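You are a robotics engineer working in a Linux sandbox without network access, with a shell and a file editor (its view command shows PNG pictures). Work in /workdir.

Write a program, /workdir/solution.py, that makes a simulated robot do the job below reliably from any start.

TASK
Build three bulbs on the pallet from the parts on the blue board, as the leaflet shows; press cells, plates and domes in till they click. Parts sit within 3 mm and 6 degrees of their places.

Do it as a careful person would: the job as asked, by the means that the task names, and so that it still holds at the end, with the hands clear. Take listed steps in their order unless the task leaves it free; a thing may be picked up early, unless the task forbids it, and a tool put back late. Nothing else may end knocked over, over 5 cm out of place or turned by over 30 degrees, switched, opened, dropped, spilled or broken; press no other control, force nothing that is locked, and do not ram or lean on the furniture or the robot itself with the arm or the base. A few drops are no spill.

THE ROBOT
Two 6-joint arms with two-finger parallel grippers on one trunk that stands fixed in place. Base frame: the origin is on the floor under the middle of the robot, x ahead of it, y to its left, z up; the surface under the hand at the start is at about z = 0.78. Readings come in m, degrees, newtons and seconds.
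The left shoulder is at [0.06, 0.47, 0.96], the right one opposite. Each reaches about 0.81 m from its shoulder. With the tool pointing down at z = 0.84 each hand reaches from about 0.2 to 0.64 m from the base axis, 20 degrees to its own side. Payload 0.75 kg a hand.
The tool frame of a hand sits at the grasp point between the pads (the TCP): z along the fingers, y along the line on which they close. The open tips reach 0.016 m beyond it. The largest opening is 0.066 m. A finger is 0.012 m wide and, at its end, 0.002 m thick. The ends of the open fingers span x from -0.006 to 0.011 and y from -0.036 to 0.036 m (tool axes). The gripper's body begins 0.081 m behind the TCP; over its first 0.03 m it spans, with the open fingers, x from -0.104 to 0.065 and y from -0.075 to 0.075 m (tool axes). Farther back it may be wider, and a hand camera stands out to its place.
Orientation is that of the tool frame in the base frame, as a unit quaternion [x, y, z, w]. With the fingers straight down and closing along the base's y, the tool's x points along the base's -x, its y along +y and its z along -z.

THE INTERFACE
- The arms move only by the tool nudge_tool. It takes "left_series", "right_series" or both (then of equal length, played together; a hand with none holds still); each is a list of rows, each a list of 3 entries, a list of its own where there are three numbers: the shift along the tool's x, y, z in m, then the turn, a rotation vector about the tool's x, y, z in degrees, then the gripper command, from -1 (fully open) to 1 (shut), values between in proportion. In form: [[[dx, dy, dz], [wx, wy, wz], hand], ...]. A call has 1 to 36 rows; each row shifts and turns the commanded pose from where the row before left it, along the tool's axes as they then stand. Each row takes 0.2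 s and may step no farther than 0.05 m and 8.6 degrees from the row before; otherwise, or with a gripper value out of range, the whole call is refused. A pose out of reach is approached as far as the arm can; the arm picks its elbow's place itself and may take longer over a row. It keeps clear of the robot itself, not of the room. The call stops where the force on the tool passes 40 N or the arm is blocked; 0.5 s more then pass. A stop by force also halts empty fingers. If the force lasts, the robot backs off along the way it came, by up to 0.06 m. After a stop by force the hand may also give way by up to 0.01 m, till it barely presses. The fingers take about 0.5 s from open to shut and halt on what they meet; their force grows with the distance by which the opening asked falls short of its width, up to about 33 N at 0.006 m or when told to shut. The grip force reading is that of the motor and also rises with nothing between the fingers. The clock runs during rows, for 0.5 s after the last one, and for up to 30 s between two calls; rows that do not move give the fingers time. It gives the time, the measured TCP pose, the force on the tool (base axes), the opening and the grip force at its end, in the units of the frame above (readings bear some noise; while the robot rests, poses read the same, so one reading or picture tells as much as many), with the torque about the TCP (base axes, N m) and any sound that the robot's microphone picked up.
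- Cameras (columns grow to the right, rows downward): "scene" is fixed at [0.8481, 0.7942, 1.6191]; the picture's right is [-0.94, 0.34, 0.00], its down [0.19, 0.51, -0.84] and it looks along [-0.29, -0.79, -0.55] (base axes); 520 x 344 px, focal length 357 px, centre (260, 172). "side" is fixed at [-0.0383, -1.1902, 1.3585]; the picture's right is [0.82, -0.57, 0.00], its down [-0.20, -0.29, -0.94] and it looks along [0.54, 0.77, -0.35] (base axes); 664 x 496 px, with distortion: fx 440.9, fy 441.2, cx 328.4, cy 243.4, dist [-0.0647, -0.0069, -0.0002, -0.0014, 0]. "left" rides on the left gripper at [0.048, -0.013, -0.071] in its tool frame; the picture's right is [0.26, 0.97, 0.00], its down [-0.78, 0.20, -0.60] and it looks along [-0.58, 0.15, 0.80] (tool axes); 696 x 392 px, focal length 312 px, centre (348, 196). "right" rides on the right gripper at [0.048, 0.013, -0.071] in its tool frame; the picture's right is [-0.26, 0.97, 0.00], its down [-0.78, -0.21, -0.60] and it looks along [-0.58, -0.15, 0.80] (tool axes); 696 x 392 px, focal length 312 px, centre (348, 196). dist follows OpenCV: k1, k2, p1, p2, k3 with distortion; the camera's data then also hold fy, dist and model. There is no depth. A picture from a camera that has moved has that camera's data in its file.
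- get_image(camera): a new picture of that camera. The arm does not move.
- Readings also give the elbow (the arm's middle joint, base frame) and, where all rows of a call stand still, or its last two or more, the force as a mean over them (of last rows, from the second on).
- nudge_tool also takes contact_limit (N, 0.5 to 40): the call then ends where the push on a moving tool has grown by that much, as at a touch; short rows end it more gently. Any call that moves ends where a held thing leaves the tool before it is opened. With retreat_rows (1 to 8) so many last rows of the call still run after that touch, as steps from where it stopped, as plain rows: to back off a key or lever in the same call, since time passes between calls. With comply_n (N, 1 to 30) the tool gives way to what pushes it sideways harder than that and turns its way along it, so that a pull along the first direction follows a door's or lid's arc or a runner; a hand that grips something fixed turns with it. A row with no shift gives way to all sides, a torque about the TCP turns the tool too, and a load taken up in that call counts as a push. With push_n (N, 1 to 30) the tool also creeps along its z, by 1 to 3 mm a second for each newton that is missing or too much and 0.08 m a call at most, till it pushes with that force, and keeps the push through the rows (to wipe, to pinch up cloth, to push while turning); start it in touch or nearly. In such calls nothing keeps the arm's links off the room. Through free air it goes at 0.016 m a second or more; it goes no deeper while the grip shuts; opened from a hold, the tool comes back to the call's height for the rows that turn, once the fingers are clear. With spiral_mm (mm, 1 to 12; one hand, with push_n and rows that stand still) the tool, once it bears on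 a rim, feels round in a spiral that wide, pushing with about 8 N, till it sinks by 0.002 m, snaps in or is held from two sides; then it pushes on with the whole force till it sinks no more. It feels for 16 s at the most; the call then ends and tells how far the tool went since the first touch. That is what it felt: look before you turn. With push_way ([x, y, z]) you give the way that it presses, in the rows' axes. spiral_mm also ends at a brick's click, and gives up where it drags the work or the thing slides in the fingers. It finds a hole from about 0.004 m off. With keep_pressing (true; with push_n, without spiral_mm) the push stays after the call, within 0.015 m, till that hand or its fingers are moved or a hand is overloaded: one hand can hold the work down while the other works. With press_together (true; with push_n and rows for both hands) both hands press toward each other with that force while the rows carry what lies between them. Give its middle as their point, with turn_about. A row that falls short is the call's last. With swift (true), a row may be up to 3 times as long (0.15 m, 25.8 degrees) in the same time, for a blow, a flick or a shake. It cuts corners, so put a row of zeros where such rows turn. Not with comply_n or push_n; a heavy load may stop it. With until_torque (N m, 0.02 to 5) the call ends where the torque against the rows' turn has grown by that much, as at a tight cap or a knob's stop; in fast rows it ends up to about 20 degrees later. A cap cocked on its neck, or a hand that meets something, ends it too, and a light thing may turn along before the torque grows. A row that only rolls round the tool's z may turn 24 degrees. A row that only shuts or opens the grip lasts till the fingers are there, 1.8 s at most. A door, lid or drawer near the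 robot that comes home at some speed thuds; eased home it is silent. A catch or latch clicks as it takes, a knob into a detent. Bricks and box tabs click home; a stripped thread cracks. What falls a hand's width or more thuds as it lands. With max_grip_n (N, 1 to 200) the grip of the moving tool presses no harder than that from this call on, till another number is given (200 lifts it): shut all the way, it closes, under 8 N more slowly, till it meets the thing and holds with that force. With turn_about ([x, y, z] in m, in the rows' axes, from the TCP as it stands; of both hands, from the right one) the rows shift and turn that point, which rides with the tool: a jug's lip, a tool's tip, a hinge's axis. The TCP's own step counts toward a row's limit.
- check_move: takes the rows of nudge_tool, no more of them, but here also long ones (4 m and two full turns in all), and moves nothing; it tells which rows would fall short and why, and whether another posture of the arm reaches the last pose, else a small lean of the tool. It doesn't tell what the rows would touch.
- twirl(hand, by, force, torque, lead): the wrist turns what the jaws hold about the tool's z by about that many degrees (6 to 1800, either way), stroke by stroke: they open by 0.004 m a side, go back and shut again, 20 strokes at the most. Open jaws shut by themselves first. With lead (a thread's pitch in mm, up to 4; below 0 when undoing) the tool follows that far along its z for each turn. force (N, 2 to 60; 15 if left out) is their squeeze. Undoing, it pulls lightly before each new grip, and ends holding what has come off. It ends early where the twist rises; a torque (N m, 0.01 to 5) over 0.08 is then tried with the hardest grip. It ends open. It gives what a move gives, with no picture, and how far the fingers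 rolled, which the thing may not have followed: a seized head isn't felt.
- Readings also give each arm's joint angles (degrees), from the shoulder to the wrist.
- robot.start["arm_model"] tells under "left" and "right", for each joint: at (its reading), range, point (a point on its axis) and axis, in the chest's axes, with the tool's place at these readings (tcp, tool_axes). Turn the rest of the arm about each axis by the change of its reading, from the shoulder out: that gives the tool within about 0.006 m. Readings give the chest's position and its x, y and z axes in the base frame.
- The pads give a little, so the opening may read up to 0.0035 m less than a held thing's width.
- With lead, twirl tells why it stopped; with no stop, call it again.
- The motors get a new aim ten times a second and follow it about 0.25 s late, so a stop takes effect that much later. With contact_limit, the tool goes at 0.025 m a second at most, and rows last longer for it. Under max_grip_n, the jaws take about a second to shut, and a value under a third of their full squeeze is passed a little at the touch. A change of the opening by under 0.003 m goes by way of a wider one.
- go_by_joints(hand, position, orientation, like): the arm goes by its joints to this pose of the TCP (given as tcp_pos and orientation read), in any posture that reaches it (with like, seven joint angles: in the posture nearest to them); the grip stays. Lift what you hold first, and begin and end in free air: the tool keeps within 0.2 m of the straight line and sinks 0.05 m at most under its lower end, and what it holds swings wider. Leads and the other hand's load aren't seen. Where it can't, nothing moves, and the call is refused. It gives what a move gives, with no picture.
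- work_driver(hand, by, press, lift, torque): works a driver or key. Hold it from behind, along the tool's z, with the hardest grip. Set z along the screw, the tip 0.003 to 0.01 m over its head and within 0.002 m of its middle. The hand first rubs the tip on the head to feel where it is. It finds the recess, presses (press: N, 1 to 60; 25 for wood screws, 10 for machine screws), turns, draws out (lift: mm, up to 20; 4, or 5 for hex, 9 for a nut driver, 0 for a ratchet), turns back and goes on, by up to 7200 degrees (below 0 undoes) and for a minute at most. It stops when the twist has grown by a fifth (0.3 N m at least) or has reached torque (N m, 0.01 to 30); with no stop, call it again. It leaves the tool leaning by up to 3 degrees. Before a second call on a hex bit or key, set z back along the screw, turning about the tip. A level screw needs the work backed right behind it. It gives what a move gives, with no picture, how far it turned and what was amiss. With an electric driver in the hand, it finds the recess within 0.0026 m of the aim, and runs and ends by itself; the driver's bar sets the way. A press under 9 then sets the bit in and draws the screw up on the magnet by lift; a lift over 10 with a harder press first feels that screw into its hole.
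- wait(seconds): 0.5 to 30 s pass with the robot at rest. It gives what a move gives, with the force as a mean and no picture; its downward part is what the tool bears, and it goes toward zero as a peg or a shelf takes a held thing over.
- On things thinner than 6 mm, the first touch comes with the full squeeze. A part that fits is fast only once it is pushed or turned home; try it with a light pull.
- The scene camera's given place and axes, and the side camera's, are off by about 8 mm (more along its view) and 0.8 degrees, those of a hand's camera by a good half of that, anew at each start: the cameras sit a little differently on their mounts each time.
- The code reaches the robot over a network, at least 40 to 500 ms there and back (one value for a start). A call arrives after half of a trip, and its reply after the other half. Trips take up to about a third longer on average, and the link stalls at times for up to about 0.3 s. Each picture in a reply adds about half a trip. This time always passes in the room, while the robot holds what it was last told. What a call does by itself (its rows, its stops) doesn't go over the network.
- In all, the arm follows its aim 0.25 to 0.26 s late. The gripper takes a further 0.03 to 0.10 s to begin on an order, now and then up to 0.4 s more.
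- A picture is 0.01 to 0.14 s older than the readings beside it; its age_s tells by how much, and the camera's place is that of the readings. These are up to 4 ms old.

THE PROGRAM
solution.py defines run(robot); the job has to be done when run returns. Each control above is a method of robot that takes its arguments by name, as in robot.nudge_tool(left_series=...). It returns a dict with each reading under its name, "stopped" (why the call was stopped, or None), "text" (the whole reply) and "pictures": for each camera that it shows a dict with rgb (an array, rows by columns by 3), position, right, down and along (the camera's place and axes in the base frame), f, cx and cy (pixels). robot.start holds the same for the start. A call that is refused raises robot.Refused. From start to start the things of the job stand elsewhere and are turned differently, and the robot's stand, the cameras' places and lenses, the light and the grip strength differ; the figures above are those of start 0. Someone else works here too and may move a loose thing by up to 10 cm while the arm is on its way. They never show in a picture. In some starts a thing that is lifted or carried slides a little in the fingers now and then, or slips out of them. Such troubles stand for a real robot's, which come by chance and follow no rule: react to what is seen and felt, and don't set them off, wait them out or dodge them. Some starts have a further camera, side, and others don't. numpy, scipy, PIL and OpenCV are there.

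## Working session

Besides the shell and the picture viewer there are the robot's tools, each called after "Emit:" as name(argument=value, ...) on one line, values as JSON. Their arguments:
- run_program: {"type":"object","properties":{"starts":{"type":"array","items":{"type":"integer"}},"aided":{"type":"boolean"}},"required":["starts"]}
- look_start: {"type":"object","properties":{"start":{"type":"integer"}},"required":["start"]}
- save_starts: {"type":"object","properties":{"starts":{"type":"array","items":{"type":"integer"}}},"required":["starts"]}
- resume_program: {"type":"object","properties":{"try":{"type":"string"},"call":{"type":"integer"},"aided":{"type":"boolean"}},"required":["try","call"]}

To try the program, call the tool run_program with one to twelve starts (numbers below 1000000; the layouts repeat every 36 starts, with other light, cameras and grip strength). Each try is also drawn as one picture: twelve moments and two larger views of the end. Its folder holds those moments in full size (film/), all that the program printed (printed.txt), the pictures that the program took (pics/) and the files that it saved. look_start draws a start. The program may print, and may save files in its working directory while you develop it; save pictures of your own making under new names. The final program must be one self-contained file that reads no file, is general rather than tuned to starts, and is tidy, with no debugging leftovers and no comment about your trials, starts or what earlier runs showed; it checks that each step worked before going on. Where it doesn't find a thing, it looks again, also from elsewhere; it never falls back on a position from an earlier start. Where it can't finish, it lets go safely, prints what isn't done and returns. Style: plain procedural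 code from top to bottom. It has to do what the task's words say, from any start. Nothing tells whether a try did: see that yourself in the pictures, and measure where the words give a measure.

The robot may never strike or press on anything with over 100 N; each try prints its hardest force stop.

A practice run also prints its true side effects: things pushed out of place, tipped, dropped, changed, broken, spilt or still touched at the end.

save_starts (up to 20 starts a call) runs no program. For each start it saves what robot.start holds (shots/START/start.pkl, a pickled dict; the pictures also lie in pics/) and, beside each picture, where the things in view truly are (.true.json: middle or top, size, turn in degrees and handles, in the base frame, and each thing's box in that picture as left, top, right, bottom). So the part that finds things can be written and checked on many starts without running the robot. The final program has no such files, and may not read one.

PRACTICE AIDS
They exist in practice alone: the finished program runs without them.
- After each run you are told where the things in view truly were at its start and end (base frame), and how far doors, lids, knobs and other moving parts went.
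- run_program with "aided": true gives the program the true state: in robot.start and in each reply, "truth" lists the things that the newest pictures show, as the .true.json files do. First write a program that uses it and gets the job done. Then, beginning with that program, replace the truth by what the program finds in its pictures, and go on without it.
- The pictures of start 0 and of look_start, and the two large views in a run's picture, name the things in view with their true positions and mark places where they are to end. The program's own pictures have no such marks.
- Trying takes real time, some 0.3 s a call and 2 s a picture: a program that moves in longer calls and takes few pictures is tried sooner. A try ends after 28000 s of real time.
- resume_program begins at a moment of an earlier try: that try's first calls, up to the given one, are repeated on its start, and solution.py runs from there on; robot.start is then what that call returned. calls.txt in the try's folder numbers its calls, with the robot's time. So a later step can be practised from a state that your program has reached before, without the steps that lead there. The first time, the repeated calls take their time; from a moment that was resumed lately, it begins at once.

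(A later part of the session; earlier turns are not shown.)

Emit:
run_program(starts=[109,111,112,114,115,116,119,120,122,130,132,134], aided=true)

```text
start 109: the program ran to its end; ended at 3666 s after 1538 calls; force stops 0; side effects: none; picture: runs/034_start109/film.png
truly, at the start (base frame, m): white housing middle [0.437, 0.16, 0.824], turned -90.0 degrees; white housing middle [0.525, 0.233, 0.805], turned -48.0 degrees; white housing middle [0.331, 0.205, 0.824], turned 3.0 degrees; wired cell middle [0.353, 0.108, 0.825], turned -97.0 degrees; light plate middle [0.322, -0.07, 0.804], turned -167.0 degrees; opal dome middle [0.437, -0.26, 0.815], turned -90.0 degrees; wired cell middle [0.336, -0.005, 0.825], turned 19.0 degrees; light plate middle [0.32, -0.238, 0.801], turned 132.0 degrees; opal dome middle [0.42, -0.47, 0.8], turned -98.0 degrees; wired cell middle [0.244, 0.11, 0.817], turned 88.0 degrees; light plate middle [0.3, -0.336, 0.801], turned -95.0 degrees; opal dome middle [0.296, -0.435, 0.808], turned -70.0 degrees; bulb pallet middle [0.433, -0.05, 0.816], turned -90.0 degrees; blue kit board middle [0.375, -0.05, 0.796], turned -90.0 degrees; bulb leaflet middle [0.622, -0.061, 0.913], turned -90.0 degrees
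truly, at the end (base frame, m): white housing middle [0.434, -0.049, 0.849], turned -77.0 degrees; white housing middle [0.435, -0.144, 0.849], turned 68.0 degrees; white housing middle [0.432, 0.013, 0.889], turned 28.0 degrees; wired cell middle [0.432, 0.013, 0.88], turned -62.0 degrees; light plate middle [0.434, -0.049, 0.886], turned 145.0 degrees; opal dome middle [0.434, -0.049, 0.903], turned -90.0 degrees; wired cell middle [0.435, -0.143, 0.84], turned 113.0 degrees; light plate middle [0.432, 0.006, 0.926], turned 98.0 degrees; opal dome middle [0.435, -0.144, 0.903], turned -53.0 degrees; wired cell middle [0.435, -0.049, 0.84], turned -13.0 degrees; light plate middle [0.435, -0.144, 0.886], turned -140.0 degrees; opal dome middle [0.432, 0.003, 0.942], turned 70.0 degrees; battery middle [0.288, -0.68, 0.793], turned -4.0 degrees; driver board middle [0.309, -0.7, 0.786], turned to -0.0 degrees (shut 0.0, open 170.0); driver board middle [0.362, -0.682, 0.786], turned to -0.0 degrees (shut 0.0, open 170.0); battery middle [0.387, -0.704, 0.793], turned 174.0 degrees
truly, parts that move: driver board turns from 0 (shut) to 170 (open) degrees: -0 at the start, -0 to -0 on the way, -0 at the end; driver board turns from 0 (shut) to 170 (open) degrees: -0 at the start, -0 to -0 on the way, -0 at the end; driver board turns from 0 (shut) to 170 (open) degrees: -0 at the start, -0 to -0 on the way, -0 at the end; green press button slides from 0 (shut) to 5 (open) mm: -0 at the start, -0 to -0 on the way, -0 at the end; press ram slides from 0 (shut) to 105 (open) mm: 0 at the start, 0 to 0 on the way, 0 at the end; driver board turns from 0 (shut) to 170 (open) degrees: -0 at the start, -0 to -0 on the way, -0 at the end; driver board turns from 0 (shut)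 to 170 (open) degrees: 0 at the start, 0 to 0 on the way, 0 at the end
END h3 c3 p3 d3 calls 1538 t 3666 cpu 330

start 111: the program ran to its end; ended at 1006 s after 421 calls; force stops 0; side effects: none; picture: runs/034_start111/film.png
truly, at the start (base frame, m): white housing middle [0.437, 0.16, 0.824], turned -90.0 degrees; white housing middle [0.486, 0.254, 0.824], turned -104.0 degrees; white housing middle [0.366, 0.325, 0.824], turned -90.0 degrees; wired cell middle [0.335, -0.002, 0.825], turned -170.0 degrees; light plate middle [0.264, 0.028, 0.795], turned -30.0 degrees; opal dome middle [0.437, -0.26, 0.815], turned -90.0 degrees; wired cell middle [0.273, 0.142, 0.825], turned 64.0 degrees; light plate middle [0.305, -0.18, 0.804], turned -20.0 degrees; opal dome middle [0.497, -0.422, 0.805], turned -171.0 degrees; wired cell middle [0.525, -0.204, 0.813], turned -153.0 degrees; light plate middle [0.264, -0.28, 0.799], turned -87.0 degrees; opal dome middle [0.322, -0.445, 0.806], turned 142.0 degrees; blue kit board middle [0.375, -0.05, 0.796], turned -90.0 degrees; bulb pallet middle [0.433, -0.05, 0.816], turned -90.0 degrees; bulb leaflet middle [0.625, -0.05, 0.913], turned -90.0 degrees; green press button middle [0.646, -0.391, 0.857], slid to -0.0 (shut 0.0, open 0.005)
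truly, at the end (base frame, m): white housing middle [0.433, -0.146, 0.849], turned -138.0 degrees; white housing middle [0.433, 0.045, 0.849], turned -116.0 degrees; white housing middle [0.433, -0.051, 0.849], turned -75.0 degrees; wired cell middle [0.432, -0.052, 0.84], turned -120.0 degrees; light plate middle [0.433, 0.045, 0.886], turned -15.0 degrees; opal dome middle [0.433, -0.051, 0.903], turned -90.0 degrees; wired cell middle [0.432, 0.046, 0.84], turned 114.0 degrees; light plate middle [0.433, -0.146, 0.886], turned -20.0 degrees; opal dome middle [0.433, 0.045, 0.903], turned -65.0 degrees; wired cell middle [0.434, -0.147, 0.84], turned -50.0 degrees; light plate middle [0.433, -0.051, 0.886], turned 139.0 degrees; opal dome middle [0.433, -0.146, 0.903], turned -127.0 degrees; battery middle [0.288, -0.68, 0.793], turned -4.0 degrees; driver board middle [0.362, -0.682, 0.786], turned to -0.0 degrees (shut 0.0, open 170.0); driver board middle [0.309, -0.7, 0.786], turned to -0.0 degrees (shut 0.0, open 170.0); battery middle [0.387, -0.704, 0.793], turned 174.0 degrees
truly, parts that move: green press button slides from 0 (shut) to 5 (open) mm: -0 at the start, -0 to -0 on the way, -0 at the end; driver board turns from 0 (shut) to 170 (open) degrees: -0 at the start, -0 to -0 on the way, -0 at the end; driver board turns from 0 (shut) to 170 (open) degrees: -0 at the start, -0 to -0 on the way, -0 at the end; driver board turns from 0 (shut) to 170 (open) degrees: -0 at the start, -0 to -0 on the way, -0 at the end; press ram slides from 0 (shut) to 105 (open) mm: 0 at the start, 0 to 0 on the way, 0 at the end; battery lead turns from 0 (shut) to 110 (open) degrees: -0 at the start, -0 to -0 on the way, -0 at the end
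END h3 c3 p3 d3 calls 421 t 1006 cpu 215

start 112: the program ran to its end; ended at 1131 s after 403 calls; force stops 0; side effects: none; picture: runs/034_start112/film.png
truly, at the start (base frame, m): white housing middle [0.347, -0.046, 0.81], turned 130.0 degrees; white housing middle [0.458, 0.275, 0.802], turned 157.0 degrees; white housing middle [0.293, 0.195, 0.824], turned -35.0 degrees; wired cell middle [0.347, 0.085, 0.825], turned -115.0 degrees; light plate middle [0.271, -0.185, 0.801], turned -94.0 degrees; opal dome middle [0.437, -0.36, 0.815], turned -90.0 degrees; wired cell middle [0.527, -0.173, 0.813], turned 91.0 degrees; light plate middle [0.305, -0.28, 0.804], turned -20.0 degrees; opal dome middle [0.348, -0.378, 0.813], turned -59.0 degrees; wired cell middle [0.297, 0.084, 0.825], turned -138.0 degrees; light plate middle [0.363, -0.567, 0.787], turned -139.0 degrees; opal dome middle [0.53, -0.496, 0.8], turned -162.0 degrees; bulb pallet middle [0.433, -0.15, 0.816], turned -90.0 degrees; blue kit board middle [0.375, -0.15, 0.796], turned -90.0 degrees; bulb leaflet middle [0.625, -0.15, 0.913], turned -90.0 degrees
truly, at the end (base frame, m): white housing middle [0.432, -0.246, 0.849], turned 112.0 degrees; white housing middle [0.223, -0.032, 0.801], turned 141.0 degrees; white housing middle [0.433, -0.055, 0.849], turned -95.0 degrees; wired cell middle [0.348, 0.084, 0.825], turned -115.0 degrees; light plate middle [0.271, -0.185, 0.8], turned -94.0 degrees; opal dome middle [0.437, -0.36, 0.815], turned -90.0 degrees; wired cell middle [0.386, -0.512, 0.825], turned -140.0 degrees; light plate middle [0.305, -0.28, 0.804], turned -20.0 degrees; opal dome middle [0.348, -0.378, 0.813], turned -59.0 degrees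; wired cell middle [0.297, 0.084, 0.825], turned -138.0 degrees; light plate middle [0.363, -0.567, 0.787], turned -139.0 degrees; opal dome middle [0.53, -0.496, 0.8], turned -162.0 degrees; battery middle [0.288, -0.78, 0.793], turned -4.0 degrees; driver board middle [0.362, -0.782, 0.786], turned to -0.0 degrees (shut 0.0, open 170.0); green press button middle [0.646, -0.491, 0.857], slid to -0.0 (shut 0.0, open 0.005); driver board middle [0.309, -0.8, 0.786], turned to -0.0 degrees (shut 0.0, open 170.0)
truly, parts that move: green press button slides from 0 (shut) to 5 (open) mm: -0 at the start, -0 to -0 on the way, -0 at the end; driver board turns from 0 (shut) to 170 (open) degrees: -0 at the start, -0 to -0 on the way, -0 at the end; press ram slides from 0 (shut) to 105 (open) mm: 0 at the start, 0 to 0 on the way, 0 at the end; driver board turns from 0 (shut) to 170 (open) degrees: -0 at the start, -0 to -0 on the way, -0 at the end; driver board turns from 0 (shut) to 170 (open) degrees: -0 at the start, -0 to -0 on the way, -0 at the end; battery lead turns from 0 (shut) to 110 (open) degrees: -0 at the start, -0 to -0 on the way, -0 at the end; battery lead turns from 0 (shut) to 110 (open) degrees: -0 at the start, -0 to -0 on the way, -0 at the end; battery lead turns from 0 (shut) to 110 (open) degrees: 0 at the start, 0 to 0 on the way, 0 at the end
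END h2 c0 p0 d0 calls 403 t 1131 cpu 289

start 114: the program did not end by itself; ended at 906 s after 378 calls; force stops 0; side effects: none; picture: runs/034_start114/film.png
truly, at the start (base frame, m): white housing middle [0.467, 0.035, 0.824], turned 173.0 degrees; white housing middle [0.509, 0.229, 0.816], turned 135.0 degrees; white housing middle [0.29, 0.117, 0.824], turned 114.0 degrees; wired cell middle [0.349, 0.24, 0.817], turned -109.0 degrees; light plate middle [0.281, -0.16, 0.801], turned 76.0 degrees; opal dome middle [0.37, -0.37, 0.808], turned -80.0 degrees; wired cell middle [0.548, 0.097, 0.79], turned -24.0 degrees; light plate middle [0.305, -0.28, 0.804], turned -20.0 degrees; opal dome middle [0.358, -0.548, 0.805], turned -177.0 degrees; wired cell middle [0.369, 0.134, 0.825], turned 121.0 degrees; light plate middle [0.516, -0.427, 0.792], turned 93.0 degrees; opal dome middle [0.265, -0.393, 0.812], turned 1.0 degrees; blue kit board middle [0.375, -0.15, 0.796], turned -90.0 degrees; bulb pallet middle [0.433, -0.15, 0.816], turned -90.0 degrees; bulb leaflet middle [0.625, -0.151, 0.913], turned -90.0 degrees
truly, at the end (base frame, m): white housing middle [0.433, -0.245, 0.849], turned 158.0 degrees; white housing middle [0.432, -0.055, 0.849], turned 135.0 degrees; white housing middle [0.432, -0.15, 0.849], turned 52.0 degrees; wired cell middle [0.433, -0.056, 0.84], turned -59.0 degrees; light plate middle [0.281, -0.16, 0.801], turned 76.0 degrees; opal dome middle [0.37, -0.37, 0.808], turned -80.0 degrees; wired cell middle [0.548, 0.097, 0.79], turned -24.0 degrees; light plate middle [0.305, -0.28, 0.804], turned -20.0 degrees; opal dome middle [0.358, -0.549, 0.805], turned -177.0 degrees; wired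 cell middle [0.433, -0.149, 0.84], turned 52.0 degrees; light plate middle [0.516, -0.427, 0.792], turned 93.0 degrees; opal dome middle [0.265, -0.393, 0.812], turned 1.0 degrees; blue kit board middle [0.375, -0.15, 0.796], turned -90.0 degrees; bulb pallet middle [0.433, -0.15, 0.816], turned -90.0 degrees; bulb leaflet middle [0.625, -0.151, 0.913], turned -90.0 degrees; green press button middle [0.646, -0.491, 0.857], slid to -0.0 (shut 0.0, open 0.005)
truly, parts that move: green press button slides from 0 (shut) to 5 (open) mm: -0 at the start, -0 to -0 on the way, -0 at the end; driver board turns from 0 (shut) to 170 (open) degrees: -0 at the start, -0 to -0 on the way, -0 at the end; press ram slides from 0 (shut) to 105 (open) mm: 0 at the start, 0 to 0 on the way, 0 at the end; driver board turns from 0 (shut) to 170 (open) degrees: -0 at the start, -0 to -0 on the way, -0 at the end; driver board turns from 0 (shut) to 170 (open) degrees: -0 at the start, -0 to -0 on the way, -0 at the end; battery lead turns from 0 (shut) to 110 (open) degrees: -0 at the start, -0 to -0 on the way, -0 at the end

start 115: the program ran to its end; ended at 1039 s after 446 calls; force stops 0; side effects: none; picture: runs/034_start115/film.png
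truly, at the start (base frame, m): white housing middle [0.451, 0.14, 0.824], turned -2.0 degrees; white housing middle [0.645, 0.277, 0.816], turned 57.0 degrees; white housing middle [0.42, 0.266, 0.824], turned -47.0 degrees; wired cell middle [0.434, 0.078, 0.825], turned 3.0 degrees; light plate middle [0.431, -0.08, 0.795], turned -84.0 degrees; opal dome middle [0.573, -0.375, 0.812], turned 20.0 degrees; wired cell middle [0.382, 0.12, 0.825], turned -94.0 degrees; light plate middle [0.417, -0.217, 0.804], turned 2.0 degrees; opal dome middle [0.455, -0.528, 0.8], turned 176.0 degrees; wired cell middle [0.332, -0.234, 0.817], turned -7.0 degrees; light plate middle [0.435, -0.313, 0.802], turned -4.0 degrees; opal dome middle [0.42, -0.428, 0.815], turned -90.0 degrees; blue kit board middle [0.475, -0.1, 0.796], turned -90.0 degrees; bulb pallet middle [0.533, -0.1, 0.816], turned -90.0 degrees; bulb leaflet middle [0.717, -0.061, 0.913], turned -91.0 degrees
truly, at the end (base frame, m): white housing middle [0.532, -0.195, 0.849], turned -47.0 degrees; white housing middle [0.532, -0.005, 0.849], turned 30.0 degrees; white housing middle [0.533, -0.1, 0.849], turned -89.0 degrees; wired cell middle [0.534, -0.1, 0.84], turned -2.0 degrees; light plate middle [0.532, -0.195, 0.886], turned -101.0 degrees; opal dome middle [0.532, -0.005, 0.903], turned 6.0 degrees; wired cell middle [0.533, -0.006, 0.84], turned -37.0 degrees; light plate middle [0.532, -0.005, 0.886], turned 122.0 degrees; opal dome middle [0.533, -0.1, 0.903], turned 162.0 degrees; wired cell middle [0.533, -0.194, 0.84], turned 48.0 degrees; light plate middle [0.533, -0.1, 0.886], turned 42.0 degrees; opal dome middle [0.532, -0.195, 0.903], turned -105.0 degrees; battery middle [0.388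, -0.731, 0.793], turned -4.0 degrees; driver board middle [0.409, -0.75, 0.786], turned to -0.0 degrees (shut 0.0, open 170.0); driver board middle [0.462, -0.732, 0.786], turned to -0.0 degrees (shut 0.0, open 170.0); battery middle [0.487, -0.754, 0.793], turned 174.0 degrees
truly, parts that move: driver board turns from 0 (shut) to 170 (open) degrees: -0 at the start, -0 to -0 on the way, -0 at the end; driver board turns from 0 (shut) to 170 (open) degrees: -0 at the start, -0 to -0 on the way, -0 at the end; driver board turns from 0 (shut) to 170 (open) degrees: -0 at the start, -0 to -0 on the way, -0 at the end; green press button slides from 0 (shut) to 5 (open) mm: -0 at the start, -0 to -0 on the way, -0 at the end; press ram slides from 0 (shut) to 105 (open) mm: 0 at the start, 0 to 0 on the way, 0 at the end
END h3 c3 p3 d3 calls 446 t 1039 cpu 174

start 116: the program ran to its end; ended at 1171 s after 456 calls; force stops 0; side effects: none; picture: runs/034_start116/film.png
truly, at the start (base frame, m): white housing middle [0.537, 0.16, 0.824], turned -90.0 degrees; white housing middle [0.566, 0.325, 0.824], turned 109.0 degrees; white housing middle [0.384, 0.235, 0.824], turned -130.0 degrees; wired cell middle [0.442, 0.123, 0.825], turned 101.0 degrees; light plate middle [0.358, -0.025, 0.795], turned 2.0 degrees; opal dome middle [0.537, -0.26, 0.815], turned -90.0 degrees; wired cell middle [0.459, 0.019, 0.825], turned -60.0 degrees; light plate middle [0.475, -0.404, 0.799], turned -40.0 degrees; opal dome middle [0.451, -0.302, 0.812], turned 14.0 degrees; wired cell middle [0.341, 0.062, 0.817], turned -124.0 degrees; light plate middle [0.63, -0.384, 0.787], turned -22.0 degrees; opal dome middle [0.357, -0.421, 0.805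], turned 89.0 degrees; blue kit board middle [0.475, -0.05, 0.796], turned -90.0 degrees; bulb pallet middle [0.533, -0.05, 0.816], turned -90.0 degrees
truly, at the end (base frame, m): white housing middle [0.533, 0.045, 0.849], turned -118.0 degrees; white housing middle [0.532, -0.05, 0.849], turned 43.0 degrees; white housing middle [0.532, -0.146, 0.849], turned 158.0 degrees; wired cell middle [0.532, 0.046, 0.84], turned 130.0 degrees; light plate middle [0.533, 0.045, 0.886], turned -14.0 degrees; opal dome middle [0.532, -0.05, 0.903], turned -105.0 degrees; wired cell middle [0.533, -0.147, 0.84], turned -58.0 degrees; light plate middle [0.532, -0.05, 0.886], turned 33.0 degrees; opal dome middle [0.533, 0.045, 0.903], turned 85.0 degrees; wired cell middle [0.531, -0.05, 0.84], turned -145.0 degrees; light plate middle [0.532, -0.146, 0.886], turned -8.0 degrees; opal dome middle [0.532, -0.146, 0.903], turned -136.0 degrees; battery middle [0.388, -0.681, 0.793], turned -4.0 degrees; driver board middle [0.409, -0.7, 0.786], turned to -0.0 degrees (shut 0.0, open 170.0); driver board middle [0.462, -0.682, 0.786], turned to -0.0 degrees (shut 0.0, open 170.0); battery middle [0.487, -0.704, 0.793], turned 174.0 degrees
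truly, parts that move: driver board turns from 0 (shut) to 170 (open) degrees: -0 at the start, -0 to -0 on the way, -0 at the end; driver board turns from 0 (shut) to 170 (open) degrees: -0 at the start, -0 to -0 on the way, -0 at the end; driver board turns from 0 (shut) to 170 (open) degrees: -0 at the start, -0 to -0 on the way, -0 at the end; green press button slides from 0 (shut) to 5 (open) mm: -0 at the start, -0 to -0 on the way, -0 at the end; press ram slides from 0 (shut) to 105 (open) mm: 0 at the start, 0 to 0 on the way, 0 at the end
END h3 c3 p3 d3 calls 456 t 1171 cpu 184

start 119: the simulator could not run this start; take another

start 120: the program did not end by itself; ended at 727 s after 273 calls; force stops 0; side effects: none; picture: runs/034_start120/film.png
truly, at the start (base frame, m): white housing middle [0.408, 0.115, 0.824], turned 121.0 degrees; white housing middle [0.579, 0.176, 0.816], turned -154.0 degrees; white housing middle [0.295, 0.266, 0.803], turned -99.0 degrees; wired cell middle [0.43, 0.197, 0.825], turned -116.0 degrees; light plate middle [0.281, -0.17, 0.802], turned 15.0 degrees; opal dome middle [0.437, -0.36, 0.815], turned -90.0 degrees; wired cell middle [0.363, -0.141, 0.825], turned 64.0 degrees; light plate middle [0.26, -0.261, 0.797], turned -168.0 degrees; opal dome middle [0.416, -0.54, 0.806], turned 40.0 degrees; wired cell middle [0.288, 0.06, 0.825], turned 91.0 degrees; light plate middle [0.53, -0.484, 0.787], turned 67.0 degrees; opal dome middle [0.285, -0.553, 0.805], turned -26.0 degrees; bulb pallet middle [0.433, -0.15, 0.816], turned -90.0 degrees; blue kit board middle [0.375, -0.15, 0.796], turned -90.0 degrees; bulb leaflet middle [0.615, -0.113, 0.913], turned -88.0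 degrees
truly, at the end (base frame, m): white housing middle [0.434, -0.055, 0.849], turned 78.0 degrees; white housing middle [0.631, 0.263, 0.816], turned -157.0 degrees; white housing middle [0.432, -0.245, 0.849], turned 118.0 degrees; wired cell middle [0.43, 0.197, 0.825], turned -116.0 degrees; light plate middle [0.281, -0.17, 0.802], turned 15.0 degrees; opal dome middle [0.437, -0.36, 0.815], turned -90.0 degrees; wired cell middle [0.363, -0.141, 0.825], turned 64.0 degrees; light plate middle [0.26, -0.261, 0.797], turned -168.0 degrees; opal dome middle [0.416, -0.54, 0.806], turned 40.0 degrees; wired cell middle [0.288, 0.06, 0.825], turned 91.0 degrees; light plate middle [0.53, -0.484, 0.787], turned 67.0 degrees; opal dome middle [0.285, -0.553, 0.805], turned -26.0 degrees; bulb pallet middle [0.433, -0.15, 0.816], turned -90.0 degrees; blue kit board middle [0.375, -0.15, 0.796], turned -90.0 degrees; bulb leaflet middle [0.615, -0.113, 0.913], turned -88.0 degrees; battery middle [0.288, -0.78, 0.793], turned -4.0 degrees
truly, parts that move: green press button slides from 0 (shut) to 5 (open) mm: -0 at the start, -0 to -0 on the way, -0 at the end; driver board turns from 0 (shut) to 170 (open) degrees: -0 at the start, -0 to -0 on the way, -0 at the end; press ram slides from 0 (shut) to 105 (open) mm: 0 at the start, 0 to 0 on the way, 0 at the end; driver board turns from 0 (shut) to 170 (open) degrees: -0 at the start, -0 to -0 on the way, -0 at the end; driver board turns from 0 (shut) to 170 (open) degrees: -0 at the start, -0 to -0 on the way, -0 at the end; battery lead turns from 0 (shut) to 110 (open) degrees: -0 at the start, -0 to -0 on the way, -0 at the end

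start 122: the simulator could not run this start; take another

start 130: the program ran to its end; ended at 973 s after 433 calls; force stops 0; side effects: none; picture: runs/034_start130/film.png
truly, at the start (base frame, m): white housing middle [0.274, 0.078, 0.824], turned 83.0 degrees; white housing middle [0.45, 0.379, 0.802], turned 166.0 degrees; white housing middle [0.285, 0.257, 0.824], turned 118.0 degrees; wired cell middle [0.416, 0.259, 0.825], turned 31.0 degrees; light plate middle [0.283, -0.074, 0.803], turned 175.0 degrees; opal dome middle [0.485, -0.324, 0.808], turned 34.0 degrees; wired cell middle [0.241, 0.177, 0.817], turned -20.0 degrees; light plate middle [0.272, -0.231, 0.795], turned 28.0 degrees; opal dome middle [0.508, -0.436, 0.804], turned 126.0 degrees; wired cell middle [0.319, 0.168, 0.825], turned -113.0 degrees; light plate middle [0.373, -0.334, 0.795], turned -134.0 degrees; opal dome middle [0.352, -0.449, 0.805], turned -14.0 degrees; bulb pallet middle [0.433, -0.05, 0.816], turned -90.0 degrees; blue kit board middle [0.375, -0.05, 0.796], turned -90.0 degrees; bulb leaflet middle [0.616, -0.012, 0.913], turned -89.0 degrees
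truly, at the end (base frame, m): white housing middle [0.432, -0.145, 0.849], turned 54.0 degrees; white housing middle [0.433, -0.051, 0.849], turned 37.0 degrees; white housing middle [0.434, 0.048, 0.855], turned 71.0 degrees; wired cell middle [0.435, 0.046, 0.846], turned -50.0 degrees; light plate middle [0.436, 0.053, 0.892], turned -96.0 degrees; opal dome middle [0.433, -0.051, 0.903], turned 49.0 degrees; wired cell middle [0.433, -0.146, 0.84], turned -68.0 degrees; light plate middle [0.432, -0.145, 0.886], turned 29.0 degrees; opal dome middle [0.437, 0.056, 0.908], turned -129.0 degrees; wired cell middle [0.433, -0.052, 0.84], turned -52.0 degrees; light plate middle [0.433, -0.051, 0.886], turned -59.0 degrees; opal dome middle [0.432, -0.145, 0.903], turned 75.0 degrees; battery middle [0.288, -0.68, 0.793], turned -4.0 degrees; driver board middle [0.362, -0.682, 0.786], turned to -0.0 degrees (shut 0.0, open 170.0); driver board middle [0.309, -0.7, 0.786], turned to -0.0 degrees (shut 0.0, open 170.0); battery middle [0.387, -0.704, 0.793], turned 174.0 degrees
truly, parts that move: driver board turns from 0 (shut) to 170 (open) degrees: -0 at the start, -0 to -0 on the way, -0 at the end; driver board turns from 0 (shut) to 170 (open) degrees: -0 at the start, -0 to -0 on the way, -0 at the end; driver board turns from 0 (shut) to 170 (open) degrees: -0 at the start, -0 to -0 on the way, -0 at the end; green press button slides from 0 (shut) to 5 (open) mm: -0 at the start, -0 to -0 on the way, -0 at the end; press ram slides from 0 (shut) to 105 (open) mm: 0 at the start, 0 to 0 on the way, 0 at the end; battery lead turns from 0 (shut) to 110 (open) degrees: 0 at the start, 0 to 0 on the way, 0 at the end; battery lead turns from 0 (shut) to 110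 (open) degrees: -0 at the start, -0 to -0 on the way, -0 at the end; battery lead turns from 0 (shut) to 110 (open) degrees: 0 at the start, 0 to 0 on the way, 0 at the end
END h3 c3 p3 d3 calls 433 t 973 cpu 178

start 132: the program ran to its end; ended at 1161 s after 510 calls; force stops 0; side effects: none; picture: runs/034_start132/film.png
truly, at the start (base frame, m): white housing middle [0.437, 0.06, 0.824], turned -90.0 degrees; white housing middle [0.463, 0.214, 0.824], turned -84.0 degrees; white housing middle [0.305, 0.225, 0.824], turned -65.0 degrees; wired cell middle [0.365, -0.14, 0.825], turned 82.0 degrees; light plate middle [0.305, -0.185, 0.804], turned -90.0 degrees; opal dome middle [0.437, -0.36, 0.815], turned -90.0 degrees; wired cell middle [0.524, -0.117, 0.811], turned 96.0 degrees; light plate middle [0.321, -0.299, 0.803], turned -165.0 degrees; opal dome middle [0.437, -0.472, 0.815], turned -90.0 degrees; wired cell middle [0.24, -0.246, 0.817], turned -83.0 degrees; light plate middle [0.534, -0.471, 0.787], turned 94.0 degrees; opal dome middle [0.372, -0.564, 0.802], turned -164.0 degrees; blue kit board middle [0.375, -0.15, 0.796], turned -90.0 degrees; bulb pallet middle [0.433, -0.15, 0.816], turned -90.0 degrees; bulb leaflet middle [0.625, -0.15, 0.913], turned -90.0 degrees
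truly, at the end (base frame, m): white housing middle [0.433, -0.245, 0.849], turned -128.0 degrees; white housing middle [0.433, -0.151, 0.849], turned -127.0 degrees; white housing middle [0.433, -0.056, 0.849], turned -125.0 degrees; wired cell middle [0.432, -0.246, 0.84], turned -174.0 degrees; light plate middle [0.433, -0.151, 0.886], turned -104.0 degrees; opal dome middle [0.433, -0.056, 0.903], turned -105.0 degrees; wired cell middle [0.433, -0.152, 0.84], turned -105.0 degrees; light plate middle [0.433, -0.056, 0.886], turned -106.0 degrees; opal dome middle [0.433, -0.151, 0.903], turned -45.0 degrees; wired cell middle [0.433, -0.057, 0.84], turned -112.0 degrees; light plate middle [0.433, -0.245, 0.886], turned -87.0 degrees; opal dome middle [0.433, -0.245, 0.903], turned -105.0 degrees; battery middle [0.288, -0.78, 0.793], turned -4.0 degrees; driver board middle [0.362, -0.782, 0.786], turned to -0.0 degrees (shut 0.0, open 170.0); driver board middle [0.309, -0.8, 0.786], turned to -0.0 degrees (shut 0.0, open 170.0); green press button middle [0.646, -0.491, 0.857], slid to -0.0 (shut 0.0, open 0.005)
truly, parts that move: green press button slides from 0 (shut) to 5 (open) mm: -0 at the start, -0 to -0 on the way, -0 at the end; driver board turns from 0 (shut) to 170 (open) degrees: -0 at the start, -0 to -0 on the way, -0 at the end; press ram slides from 0 (shut) to 105 (open) mm: 0 at the start, 0 to 0 on the way, 0 at the end; driver board turns from 0 (shut) to 170 (open) degrees: -0 at the start, -0 to -0 on the way, -0 at the end; driver board turns from 0 (shut) to 170 (open) degrees: -0 at the start, -0 to -0 on the way, -0 at the end; battery lead turns from 0 (shut) to 110 (open) degrees: -0 at the start, -0 to -0 on the way, 0 at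 the end; battery lead turns from 0 (shut) to 110 (open) degrees: -0 at the start, -0 to -0 on the way, -0 at the end; battery lead turns from 0 (shut) to 110 (open) degrees: 0 at the start, 0 to 0 on the way, 0 at the end
END h3 c3 p3 d3 calls 510 t 1161 cpu 202

start 134: the program ran to its end; ended at 1653 s after 587 calls; force stops 0; side effects: bk pack1 is still touched; picture: runs/034_start134/film.png
truly, at the start (base frame, m): white housing middle [0.473, 0.033, 0.824], turned -179.0 degrees; white housing middle [0.498, 0.198, 0.808], turned -59.0 degrees; white housing middle [0.322, 0.106, 0.824], turned 176.0 degrees; wired cell middle [0.315, 0.286, 0.791], turned 9.0 degrees; light plate middle [0.27, -0.254, 0.8], turned 115.0 degrees; opal dome middle [0.536, -0.485, 0.8], turned -105.0 degrees; wired cell middle [0.274, 0.032, 0.825], turned -6.0 degrees; light plate middle [0.414, -0.375, 0.805], turned 160.0 degrees; opal dome middle [0.437, -0.472, 0.815], turned -90.0 degrees; wired cell middle [0.26, -0.07, 0.825], turned 110.0 degrees; light plate middle [0.328, -0.372, 0.804], turned 98.0 degrees; opal dome middle [0.366, -0.574, 0.8], turned 52.0 degrees; bulb pallet middle [0.433, -0.15, 0.816], turned -90.0 degrees; blue kit board middle [0.375, -0.15, 0.796], turned -90.0 degrees; bulb leaflet middle [0.625, -0.15, 0.913], turned -90.0 degrees
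truly, at the end (base frame, m): white housing middle [0.433, -0.245, 0.849], turned 168.0 degrees; white housing middle [0.433, -0.055, 0.849], turned -75.0 degrees; white housing middle [0.432, -0.15, 0.849], turned 128.0 degrees; wired cell middle [0.109, 0.036, 0.15], turned 29.0 degrees; light plate middle [0.268, -0.254, 0.8], turned 115.0 degrees; opal dome middle [0.536, -0.485, 0.8], turned -105.0 degrees; wired cell middle [0.433, -0.15, 0.84], turned -20.0 degrees; light plate middle [0.413, -0.376, 0.805], turned 161.0 degrees; opal dome middle [0.437, -0.472, 0.815], turned -90.0 degrees; wired cell middle [0.433, -0.244, 0.84], turned 55.0 degrees; light plate middle [0.329, -0.372, 0.803], turned 98.0 degrees; opal dome middle [0.366, -0.574, 0.8], turned 52.0 degrees; blue kit board middle [0.375, -0.15, 0.796], turned -90.0 degrees; green press button middle [0.646, -0.491, 0.857], slid to -0.0 (shut 0.0, open 0.005); bulb pallet middle [0.433, -0.15, 0.816], turned -90.0 degrees; battery middle [0.288, -0.78, 0.793], turned -4.0 degrees
truly, parts that move: green press button slides from 0 (shut) to 5 (open) mm: -0 at the start, -0 to -0 on the way, -0 at the end; driver board turns from 0 (shut) to 170 (open) degrees: -0 at the start, -0 to -0 on the way, -0 at the end; press ram slides from 0 (shut) to 105 (open) mm: 0 at the start, 0 to 0 on the way, 0 at the end; driver board turns from 0 (shut) to 170 (open) degrees: -0 at the start, -0 to -0 on the way, -0 at the end; driver board turns from 0 (shut) to 170 (open) degrees: -0 at the start, -0 to -0 on the way, -0 at the end; battery lead turns from 0 (shut) to 110 (open) degrees: -0 at the start, -0 to -0 on the way, -0 at the end
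END h3 c2 p0 d0 calls 587 t 1653 cpu 301
```

```bash
cd /workdir; free -m; cat /sys/fs/cgroup/memory.max /sys/fs/cgroup/memory.peak /sys/fs/cgroup/memory.events 2>/dev/null; dmesg 2>/dev/null | tail -5; df -h /workdir | tail -1; du -sh runs; for s in 114 119 120 122; do echo == $s; ls runs/034_start$s | grep -v "^view_\|^ck_" | tr '\n' ' '; ls -l --time-style=full-iso runs/034_start$s/log.txt | cut -c30-70; tail -n 3 runs/034_start$s/log.txt | cut -c1-150; tail -n 3 runs/034_start$s/printed.txt; tail -n 2 runs/034_start$s/calls.txt | cut -c1-200; done; ls -l --time-style=full-iso runs/034_*/log.txt | cut -c30-120
```

```text
               total        used        free      shared  buff/cache   available
Mem:            3984         355        2900          13         958        3629
Swap:              0           0           0
/dev/vda        252G  6.0G   76G   8% /
4.4G	runs
== 114
calls.txt film film.png log.txt pics printed.txt solution.py 3 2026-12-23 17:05:24.576697224 +0000 run
stock c [174 251] t93 m1.13 | p [ 141 -277] t10 m1.04 | p [ -70 -130] t0 m1.03 | p [-94 -10] t11 m1.02 | d [  -5 -220] t1 m1.11 | d [-110 -243] t17 m1
STEP call 350 t 827 cpu 141
  SURVEY
377 895.2 s nudge_tool
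378 905.8 s get_image
== 119
log.txt pics printed.txt solution.py 2 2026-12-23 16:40:13.772765073 +0000 run
  PUT cell aim [0.0 0.0] True foot [-0.1 -0.9  3.4] open 21.6
      NEW wired cell [-102.0  241.0  825.0] tilt 0 yaw 133.0
    look pic 48 call 208 marks (129, 169) shift [ 0.1 -0.1  0.1]
== 120
calls.txt film film.png log.txt pics printed.txt solution.py  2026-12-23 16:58:31.648715769 +0000 runs
    onseat housing 2 views 1 merit 0.92 True [ 2.2  1.4 -0.2] tilt 2.5 err [ 1.8  0.7 -0.3] tilt 2.5/0 foot 813
STEP call 256 t 671 cpu 172
  SURVEY
272 709.7 s nudge_tool
273 727.0 s get_image
== 122
log.txt pics printed.txt solution.py  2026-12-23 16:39:56.172765863 +0000 runs
    trace 21.6,-6.9,-42.7 6.0,-0.7,-15.9 -0.2,-0.1,-4.7 -1.4,-1.1,-1.7 -1.5,-0.4,-1.8 0.3,0.6,-0.9
    settle True 5 calls miss [-0.2  0.7 -0.9  1.1 -0.7  0.5] z 846.9
    grip 17.0
7 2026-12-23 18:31:02.968466465 +0000 runs/034_start109/log.txt
3 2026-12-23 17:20:02.653377159 +0000 runs/034_start111/log.txt
6 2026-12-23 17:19:13.157586633 +0000 runs/034_start112/log.txt
3 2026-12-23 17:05:24.576697224 +0000 runs/034_start114/log.txt
6 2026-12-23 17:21:26.495775736 +0000 runs/034_start115/log.txt
7 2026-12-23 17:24:22.288821209 +0000 runs/034_start116/log.txt
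2 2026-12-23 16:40:13.772765073 +0000 runs/034_start119/log.txt
2 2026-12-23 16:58:31.648715769 +0000 runs/034_start120/log.txt
3 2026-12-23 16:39:56.172765863 +0000 runs/034_start122/log.txt
7 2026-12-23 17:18:17.061176495 +0000 runs/034_start130/log.txt
2 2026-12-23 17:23:07.687758342 +0000 runs/034_start132/log.txt
8 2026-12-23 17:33:31.173603800 +0000 runs/034_start134/log.txttail: cannot open 'runs/034_start119/calls.txt' for reading: No such file or directory
tail: cannot open 'runs/034_start122/calls.txt' for reading: No such file or directory
```

```bash
cd /workdir && X="look pic|trace|settle|bear " W=175 ./lg 034_start130 0 150; echo; grep -c . runs/034_start109/log.txt;  X="look pic|trace|settle|bear " W=175 ./lg 034_start109 0 200
```

```text
board [375.0 -50.0   0.0]
  calibrate True [ 0.6 -0.0  0.3  4.1 -0.2 -0.1]
  calibrate True [ 2.2  0.2  0.0 -0.2 -2.7  0.1]
    onseat housing 0 views 6 merit 0.17 False [-2.7  0.1  8.3] tilt 14.3 
    onseat housing 1 views 6 merit 0.17 False [1.2 2.7 9.4] tilt 11.9 
    onseat housing 2 views 6 merit 0.14 False [3.2 0.6 7.8] tilt 15.6 
stock h [-101  128] t0 m1.03 | h [-90 307] t0 m0.99 | h [ 75 428] t73 m0.88 | c [ 40 308] t0 m1.15 | c [-135  227] t0 m1.10 | c [-56 219] t0 m0.94 | p [  -2 -284] t1 m1.04 | p
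STEP call 48 t 97 cpu 18
  PLAN left housing w64 lean 65 cost 5.9 from [ 74.1 393.9 793.2] t73 to 1 wrist [397.7 -10.8  48.2 -88.7] [ 503.0   88.0   46.5 -116.5]
    refit housing True merit 0.85 moved [-0.1  0.1  0.4 -0.3  0.0 -0.0] foot [ 74.1 394.0 793.6] err [-0.2 -0.6  1.9] tilt 73.3/73 foot 747
    grip 37.9
    hold pic 24 merit 0.15 seen 76 open 37.9 moved [0.0 0.0 0.0 0.0 0.0 0.0] err [ -2.0 -15.5   0.5] tilt 73.2/73 foot 787
  picked True
    hold pic 25 merit 0.21 seen 58 open 37.9 moved [0.0 0.0 0.0 0.0 0.0 0.0] err [ -3.7   0.8 -13.1] tilt 0.7/1 foot 872
  PUT housing aim [0.0 0.0] True foot [-2.1  1.8 -3.4] open 37.8
    onseat housing 1 views 1 merit 0.31 True [ 0.3 -0.1  1.0] tilt 0.5 
  CLOSE [ 58.0   0.0 848.9] from pic 27
    onseat housing 1 views 3 merit 0.96 True [-0.3 -0.5  1.1] tilt 0.4 err [-0.1 -0.4  1.0] tilt 0.4/0 foot 813
STEP call 83 t 183 cpu 21
  PLAN left housing w2 lean 20 cost 0.8 from [-90.0 307.1 788.4] t0 to 0 wrist [277.6  28.8  34.7 -75.1] [510.9   1.8  49.4  -4.9]
    refit housing True merit 1.00 moved [-0.1  0.4 -0.1  0.2  0.1  0.0] foot [-90.1 307.6 788.3] err [-0.0  0.3  0.2] tilt 0.4/0 foot 788
    grip 34.6
    hold pic 31 merit 0.74 seen 180 open 34.6 moved [-0.2 -0.1 -0.1 -0.0 -0.1  0.0] err [0.8 0.6 0.6] tilt 0.3/0 foot 829
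  picked True
    grip 35.8
    hold pic 32 merit 0.64 seen 179 open 35.7 moved [ 1.1 -0.0  0.0  0.0  0.8 -0.0] err [ 0.5 -0.3  1.2] tilt 2.1/2 foot 852
  PUT housing aim [0.0 0.0] True foot [-0.2  0.5  1.9] open 36.5
    onseat housing 0 views 1 merit 0.90 True [0.3 0.0 0.5] tilt 0.7 err [0.1 0.4 0.5] tilt 0.7/0 foot 813
STEP call 107 t 236 cpu 24
  PLAN right housing w2 lean 20 cost 1.1 from [-100.9  128.2  788.4] t0 to 2 wrist [535.8   3.6  50.9  -9.7] [452.1   2.6  41.8  -6.7]
    refit housing True merit 1.03 moved [-0.1  0.1 -0.1  0.1  0.0  0.0] foot [-101.0  128.3  788.3] err [-0.0  0.1  0.2] tilt 0.3/0 foot 788
    grip 33.9
    hold pic 35 merit 0.85 seen 165 open 33.9 moved [ 0.8 -0.0 -0.3  0.3  0.5 -0.1] err [-0.0 -0.2  0.4] tilt 0.2/0 foot 831
  picked True
    grip 35.0
    hold pic 36 merit 0.66 seen 163 open 34.9 moved [ 0.7  0.2  0.2 -0.0  0.3  0.0] err [-0.1  0.2  0.4] tilt 0.8/1 foot 856
  PUT housing aim [0.0 0.0] True foot [-0.5 -0.6  1.4] open 35.5
    onseat housing 2 views 1 merit 0.97 True [ 0.5  1.3 -0.3] tilt 1.1 err [ 1.3  0.7 -0.4] tilt 1.1/0 foot 813
STEP call 133 t 295 cpu 26
  PLAN left cell w36 lean 30 cost 5.1 from [-56.1 219.2 788.2] t0 to 1 wrist [381.5 -38.0  54.0 110.0] [545.2  -4.8  45.2   9.3]
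    refit cell True merit 1.00 moved [-0.1  0.1  0.3 -0.2 -0.1  0.0] foot [-56.1 219.3 788.5] err [-0.1  1.3  0.5] tilt 0.0/0 foot 788
    grip 17.0
    hold pic 39 merit 1.06 seen 91 open 17.0 moved [-0.7  0.7  0.1 -0.4 -0.1  0.2] err [0.4 0.9 1.0] tilt 0.8/1 foot 826
  picked True
    hold pic 40 merit 1.02 seen 91 open 17.0 moved [ 0.2 -0.0  0.3  0.1  0.4 -0.1] err [0.6 0.7 0.9] tilt 1.5/1 foot 899
  PUT cell aim [0.0 0.0] False foot [ 0.1  1.4 20.1] open 17.0
    hold pic 41 merit 1.02 seen 92 open 17.0 moved [-0.1 -0.3  0.3  0.3  0.0 -0.2] err [0.2 0.8 0.2] tilt 0.3/0 foot 905
  PUT cell aim [0.0 0.0] True foot [ 0.3  2.3 13.5] open 17.0

1096
board [375.0 -50.0   0.0]
  calibrate True [1.9 0.1 0.2 0.1 0.2 1.8]
  calibrate True [ 1.9 -0.6  0.6  0.3 -0.8 -3.9]
    onseat housing 0 views 6 merit 0.13 False [ 2.3 -0.1  9.3] tilt 14.8 
    onseat housing 1 views 6 merit 0.17 False [ 0.3 -1.4  7.9] tilt 13.8 
    onseat housing 2 views 6 merit 0.17 False [ 2.5 -2.5  8.6] tilt 15.6 
stock h [-44 255] t0 m0.94 | h [ 62 210] t0 m0.93 | h [150 283] t66 m0.70 | c [-40  45] t0 m1.07 | c [-22 159] t0 m0.93 | c [-131  159] t2 m0.88 | p [ -75 -286] t12 m1.03 | p 
  CLOSE [149.5 282.6 806.0] from pic 23
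  CLOSE [ 58.0  95.0 848.9] from pic 26
  CLOSE [ 58.0   0.0 848.9] from pic 29
  CLOSE [ 58.0 -95.0 848.9] from pic 32
    onseat housing 0 views 6 merit 0.13 False [-1.3  1.4  6.0] tilt 11.4 
    onseat housing 1 views 6 merit 0.13 True [ 1.5 -0.2 -0.2] tilt 1.2 
    onseat housing 2 views 6 merit 0.11 False [ 2.8 -0.9  7.0] tilt 15.2 
stock h [ 62 210] t0 m0.98 | h [-44 255] t0 m0.95 | h [150 282] t65 m0.86 | c [-40  45] t0 m1.06 | c [-22 159] t1 m0.92 | c [-131  159] t1 m0.90 | p [ -75 -286] t12 m1.02 | p 
STEP call 76 t 191 cpu 31
  PLAN left housing w2 lean 20 cost 0.7 from [-44.1 254.9 788.8] t0 to 0 wrist [336.8 -22.0  33.2  53.3] [512.8   1.9  49.7  -5.2]
    refit housing True merit 0.98 moved [-0.0  0.1 -0.2  0.0 -0.0 -0.0] foot [-44.1 255.0 788.6] err [ 0.1 -0.0  0.6] tilt 0.3/0 foot 788
    grip 36.7
    hold pic 36 merit 0.84 seen 187 open 36.7 moved [-0.2  0.9 -0.0 -0.6 -0.4  0.2] err [ 0.3 -1.0  1.2] tilt 0.4/0 foot 827
  picked True
    grip 37.6
    hold pic 37 merit 0.66 seen 186 open 37.2 moved [-0.2  0.1  0.3  0.0 -0.4 -0.0] err [ 1.1 -0.9  1.5] tilt 0.3/0 foot 855
  PUT housing aim [0.0 0.0] True foot [-1.6  1.1  1.9] open 37.7
    onseat housing 0 views 1 merit 0.98 True [ 0.7 -1.0  0.3] tilt 1.1 err [ 0.3 -0.4  0.3] tilt 1.1/0 foot 813
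STEP call 103 t 270 cpu 35
  PLAN left housing w2 lean 30 cost 2.8 from [ 62.0 209.9 788.7] t0 to 1 wrist [419.9 -36.1  35.5  69.8] [552.8  -4.6  45.5   9.0]
    refit housing True merit 1.00 moved [ 0.1  0.0 -0.2  0.0 -0.1 -0.0] foot [ 62.1 209.9 788.5] err [ 0.1 -0.1  0.5] tilt 0.1/0 foot 788
    grip 33.5
    hold pic 40 merit 0.62 seen 139 open 33.7 moved [ 3.1  0.9  0.0 -0.4  0.9  0.2] err [ 0.4 -0.3  0.2] tilt 0.8/1 foot 828
  picked True
    grip 34.3
    hold pic 41 merit 0.63 seen 142 open 34.2 moved [-0.5 -0.0  0.8 -0.0 -0.8  0.0] err [-0.7 -0.8  1.0] tilt 0.4/1 foot 853
  PUT housing aim [0.0 0.0] True foot [-1.0  2.6  0.3] open 32.0
    onseat housing 1 views 1 merit 1.02 True [ 0.8 -0.1  0.6] tilt 0.6 err [-0.4  0.2  0.6] tilt 0.6/0 foot 813
STEP call 131 t 333 cpu 39
  PLAN left housing w2 lean 30 cost 7.8 from [182.6 280.9 790.9] t65 to [-100.0   20.0  788.0] wrist [404.2  60.4  31.0 103.5] [463.6 -25.1  33.4  46.0]
    refit housing True merit 0.84 moved [ 0.1 -0.0  0.2 -0.1 -0.1 -0.2] foot [182.6 280.9 791.1] err [-0.1 -0.6  0.9] tilt 65.7/66 foot 751
    grip 31.5
    hold pic 44 merit 0.70 seen 133 open 31.6 moved [-0.9  0.4  0.7 -0.5 -0.5  0.3] err [ 0.0 -0.4 -0.3] tilt 65.6/66 foot 793
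  picked True
    grip 33.2
    hold pic 45 merit 0.64 seen 140 open 33.0 moved [ 0.4 -0.4  0.4  0.1  0.1 -0.1] err [ 0.8 -0.3  0.9] tilt 1.5/2 foot 798
  PUT housing aim [0.0 0.0] True foot [ 2.5 -0.8  1.4] open 33.3
      NEW white housing [-99.0  20.0 824.0] tilt 0 yaw 83.0
    refit housing True merit 0.97 moved [ 2.0 -0.3  0.0 -0.1 -0.5  0.0] foot [-98.0  19.7 788.0] err [ 0.6 -0.2 -0.0] tilt 0.5/0 foot 788
STEP call 153 t 402 cpu 47
  PLAN right plate w26 lean 45 cost 16.0 from [-54.0 -21.3 796.9] t17 to [  -0.0 -150.0  788.0] wrist [394.3  47.1  26.5 -62.7] [392.6 -57.5  56.9 132.7]
    refit plate True merit 1.01 moved [ 0.1  0.1 -0.0 -0.3  0.1  0.0] foot [-53.9 -21.2 796.8] err [-0.4  0.4  1.0] tilt 17.2/16 foot 785
    grip 8.8
    hold pic 48 merit 0.58 seen 72 open 8.8 moved [-0.1  0.8  0.7 -0.2  0.2  0.2] err [-0.0  1.0 -0.3] tilt 17.2/16 foot 824
  picked True
    hold pic 49 merit 0.57 seen 73 open 8.8 moved [ 0.1 -0.1  0.2 -0.1 -0.0  0.1] err [ 1.5 -1.5  1.2] tilt 1.4/1 foot 807
  PUT plate aim [0.0 0.0] False foot [3.0 2.7 6.0] open 9.9
    hold pic 50 merit 0.62 seen 64 open 8.8 moved [ -2.0   0.2   0.2  -0.3 -10.5   0.4] err [ 0.6 -0.7  0.5] tilt 9.2/11 foot 788
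  PUT plate aim [0.0 0.0] True foot [1.2 0.5 1.3] open 9.0
      NEW light plate [   0.0 -148.0  795.0] tilt 0 yaw 99.0
      NEW bulb pallet [ 61.0   1.0 816.0] tilt 0 yaw -89.0
    refit plate True merit 0.89 moved [ 0.3  2.1 -0.1  0.5  0.5  0.0] foot [   0.3 -147.9  787.9] err [0.4 0.0 0.4] tilt 0.7/0 foot 788
STEP call 186 t 472 cpu 121
  PLAN right housing w2 lean 0 cost 0.0 from [-98.0  19.7 788.0] t1 to 2 wrist [503.6  -0.6  66.6   2.0] [513.6   0.0  71.1  -3.9]
    refit housing True merit 1.03 moved [-0.2  0.3  0.2 -0.0  0.2 -0.0] foot [-98.2  20.1 788.2] err [-0.4  0.2  0.2] tilt 0.3/0 foot 788
    grip 36.0
    hold pic 53 merit 0.80 seen 118 open 35.9 moved [-2.2 -0.2  1.1  0.1 -0.9 -0.0] err [ 1.4  0.4 -0.4] tilt 0.9/0 foot 831
  picked True
    grip 36.7
    hold pic 54 merit 0.67 seen 124 open 36.6 moved [ 0.4  0.4  0.6 -0.3  0.3 -0.0] err [ 0.7  0.2 -0.0] tilt 1.3/2 foot 858
  PUT housing aim [0.0 0.0] True foot [ 1.1 -0.3  1.8] open 37.2
      NEW white housing [ 63.0 -93.0 849.0] tilt 0 yaw 68.0
    onseat housing 2 views 1 merit 0.57 False [ 9.5  5.7 -0.2] tilt 5.3 
  CLOSE [ 58.0 -95.0 848.9] from pic 56
    onseat housing 2 views 3 merit 1.08 False [5.4 2.1 0.5] tilt 0.5 err [ 0.4 -0.2  0.4] tilt 0.5/0 foot 813
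```

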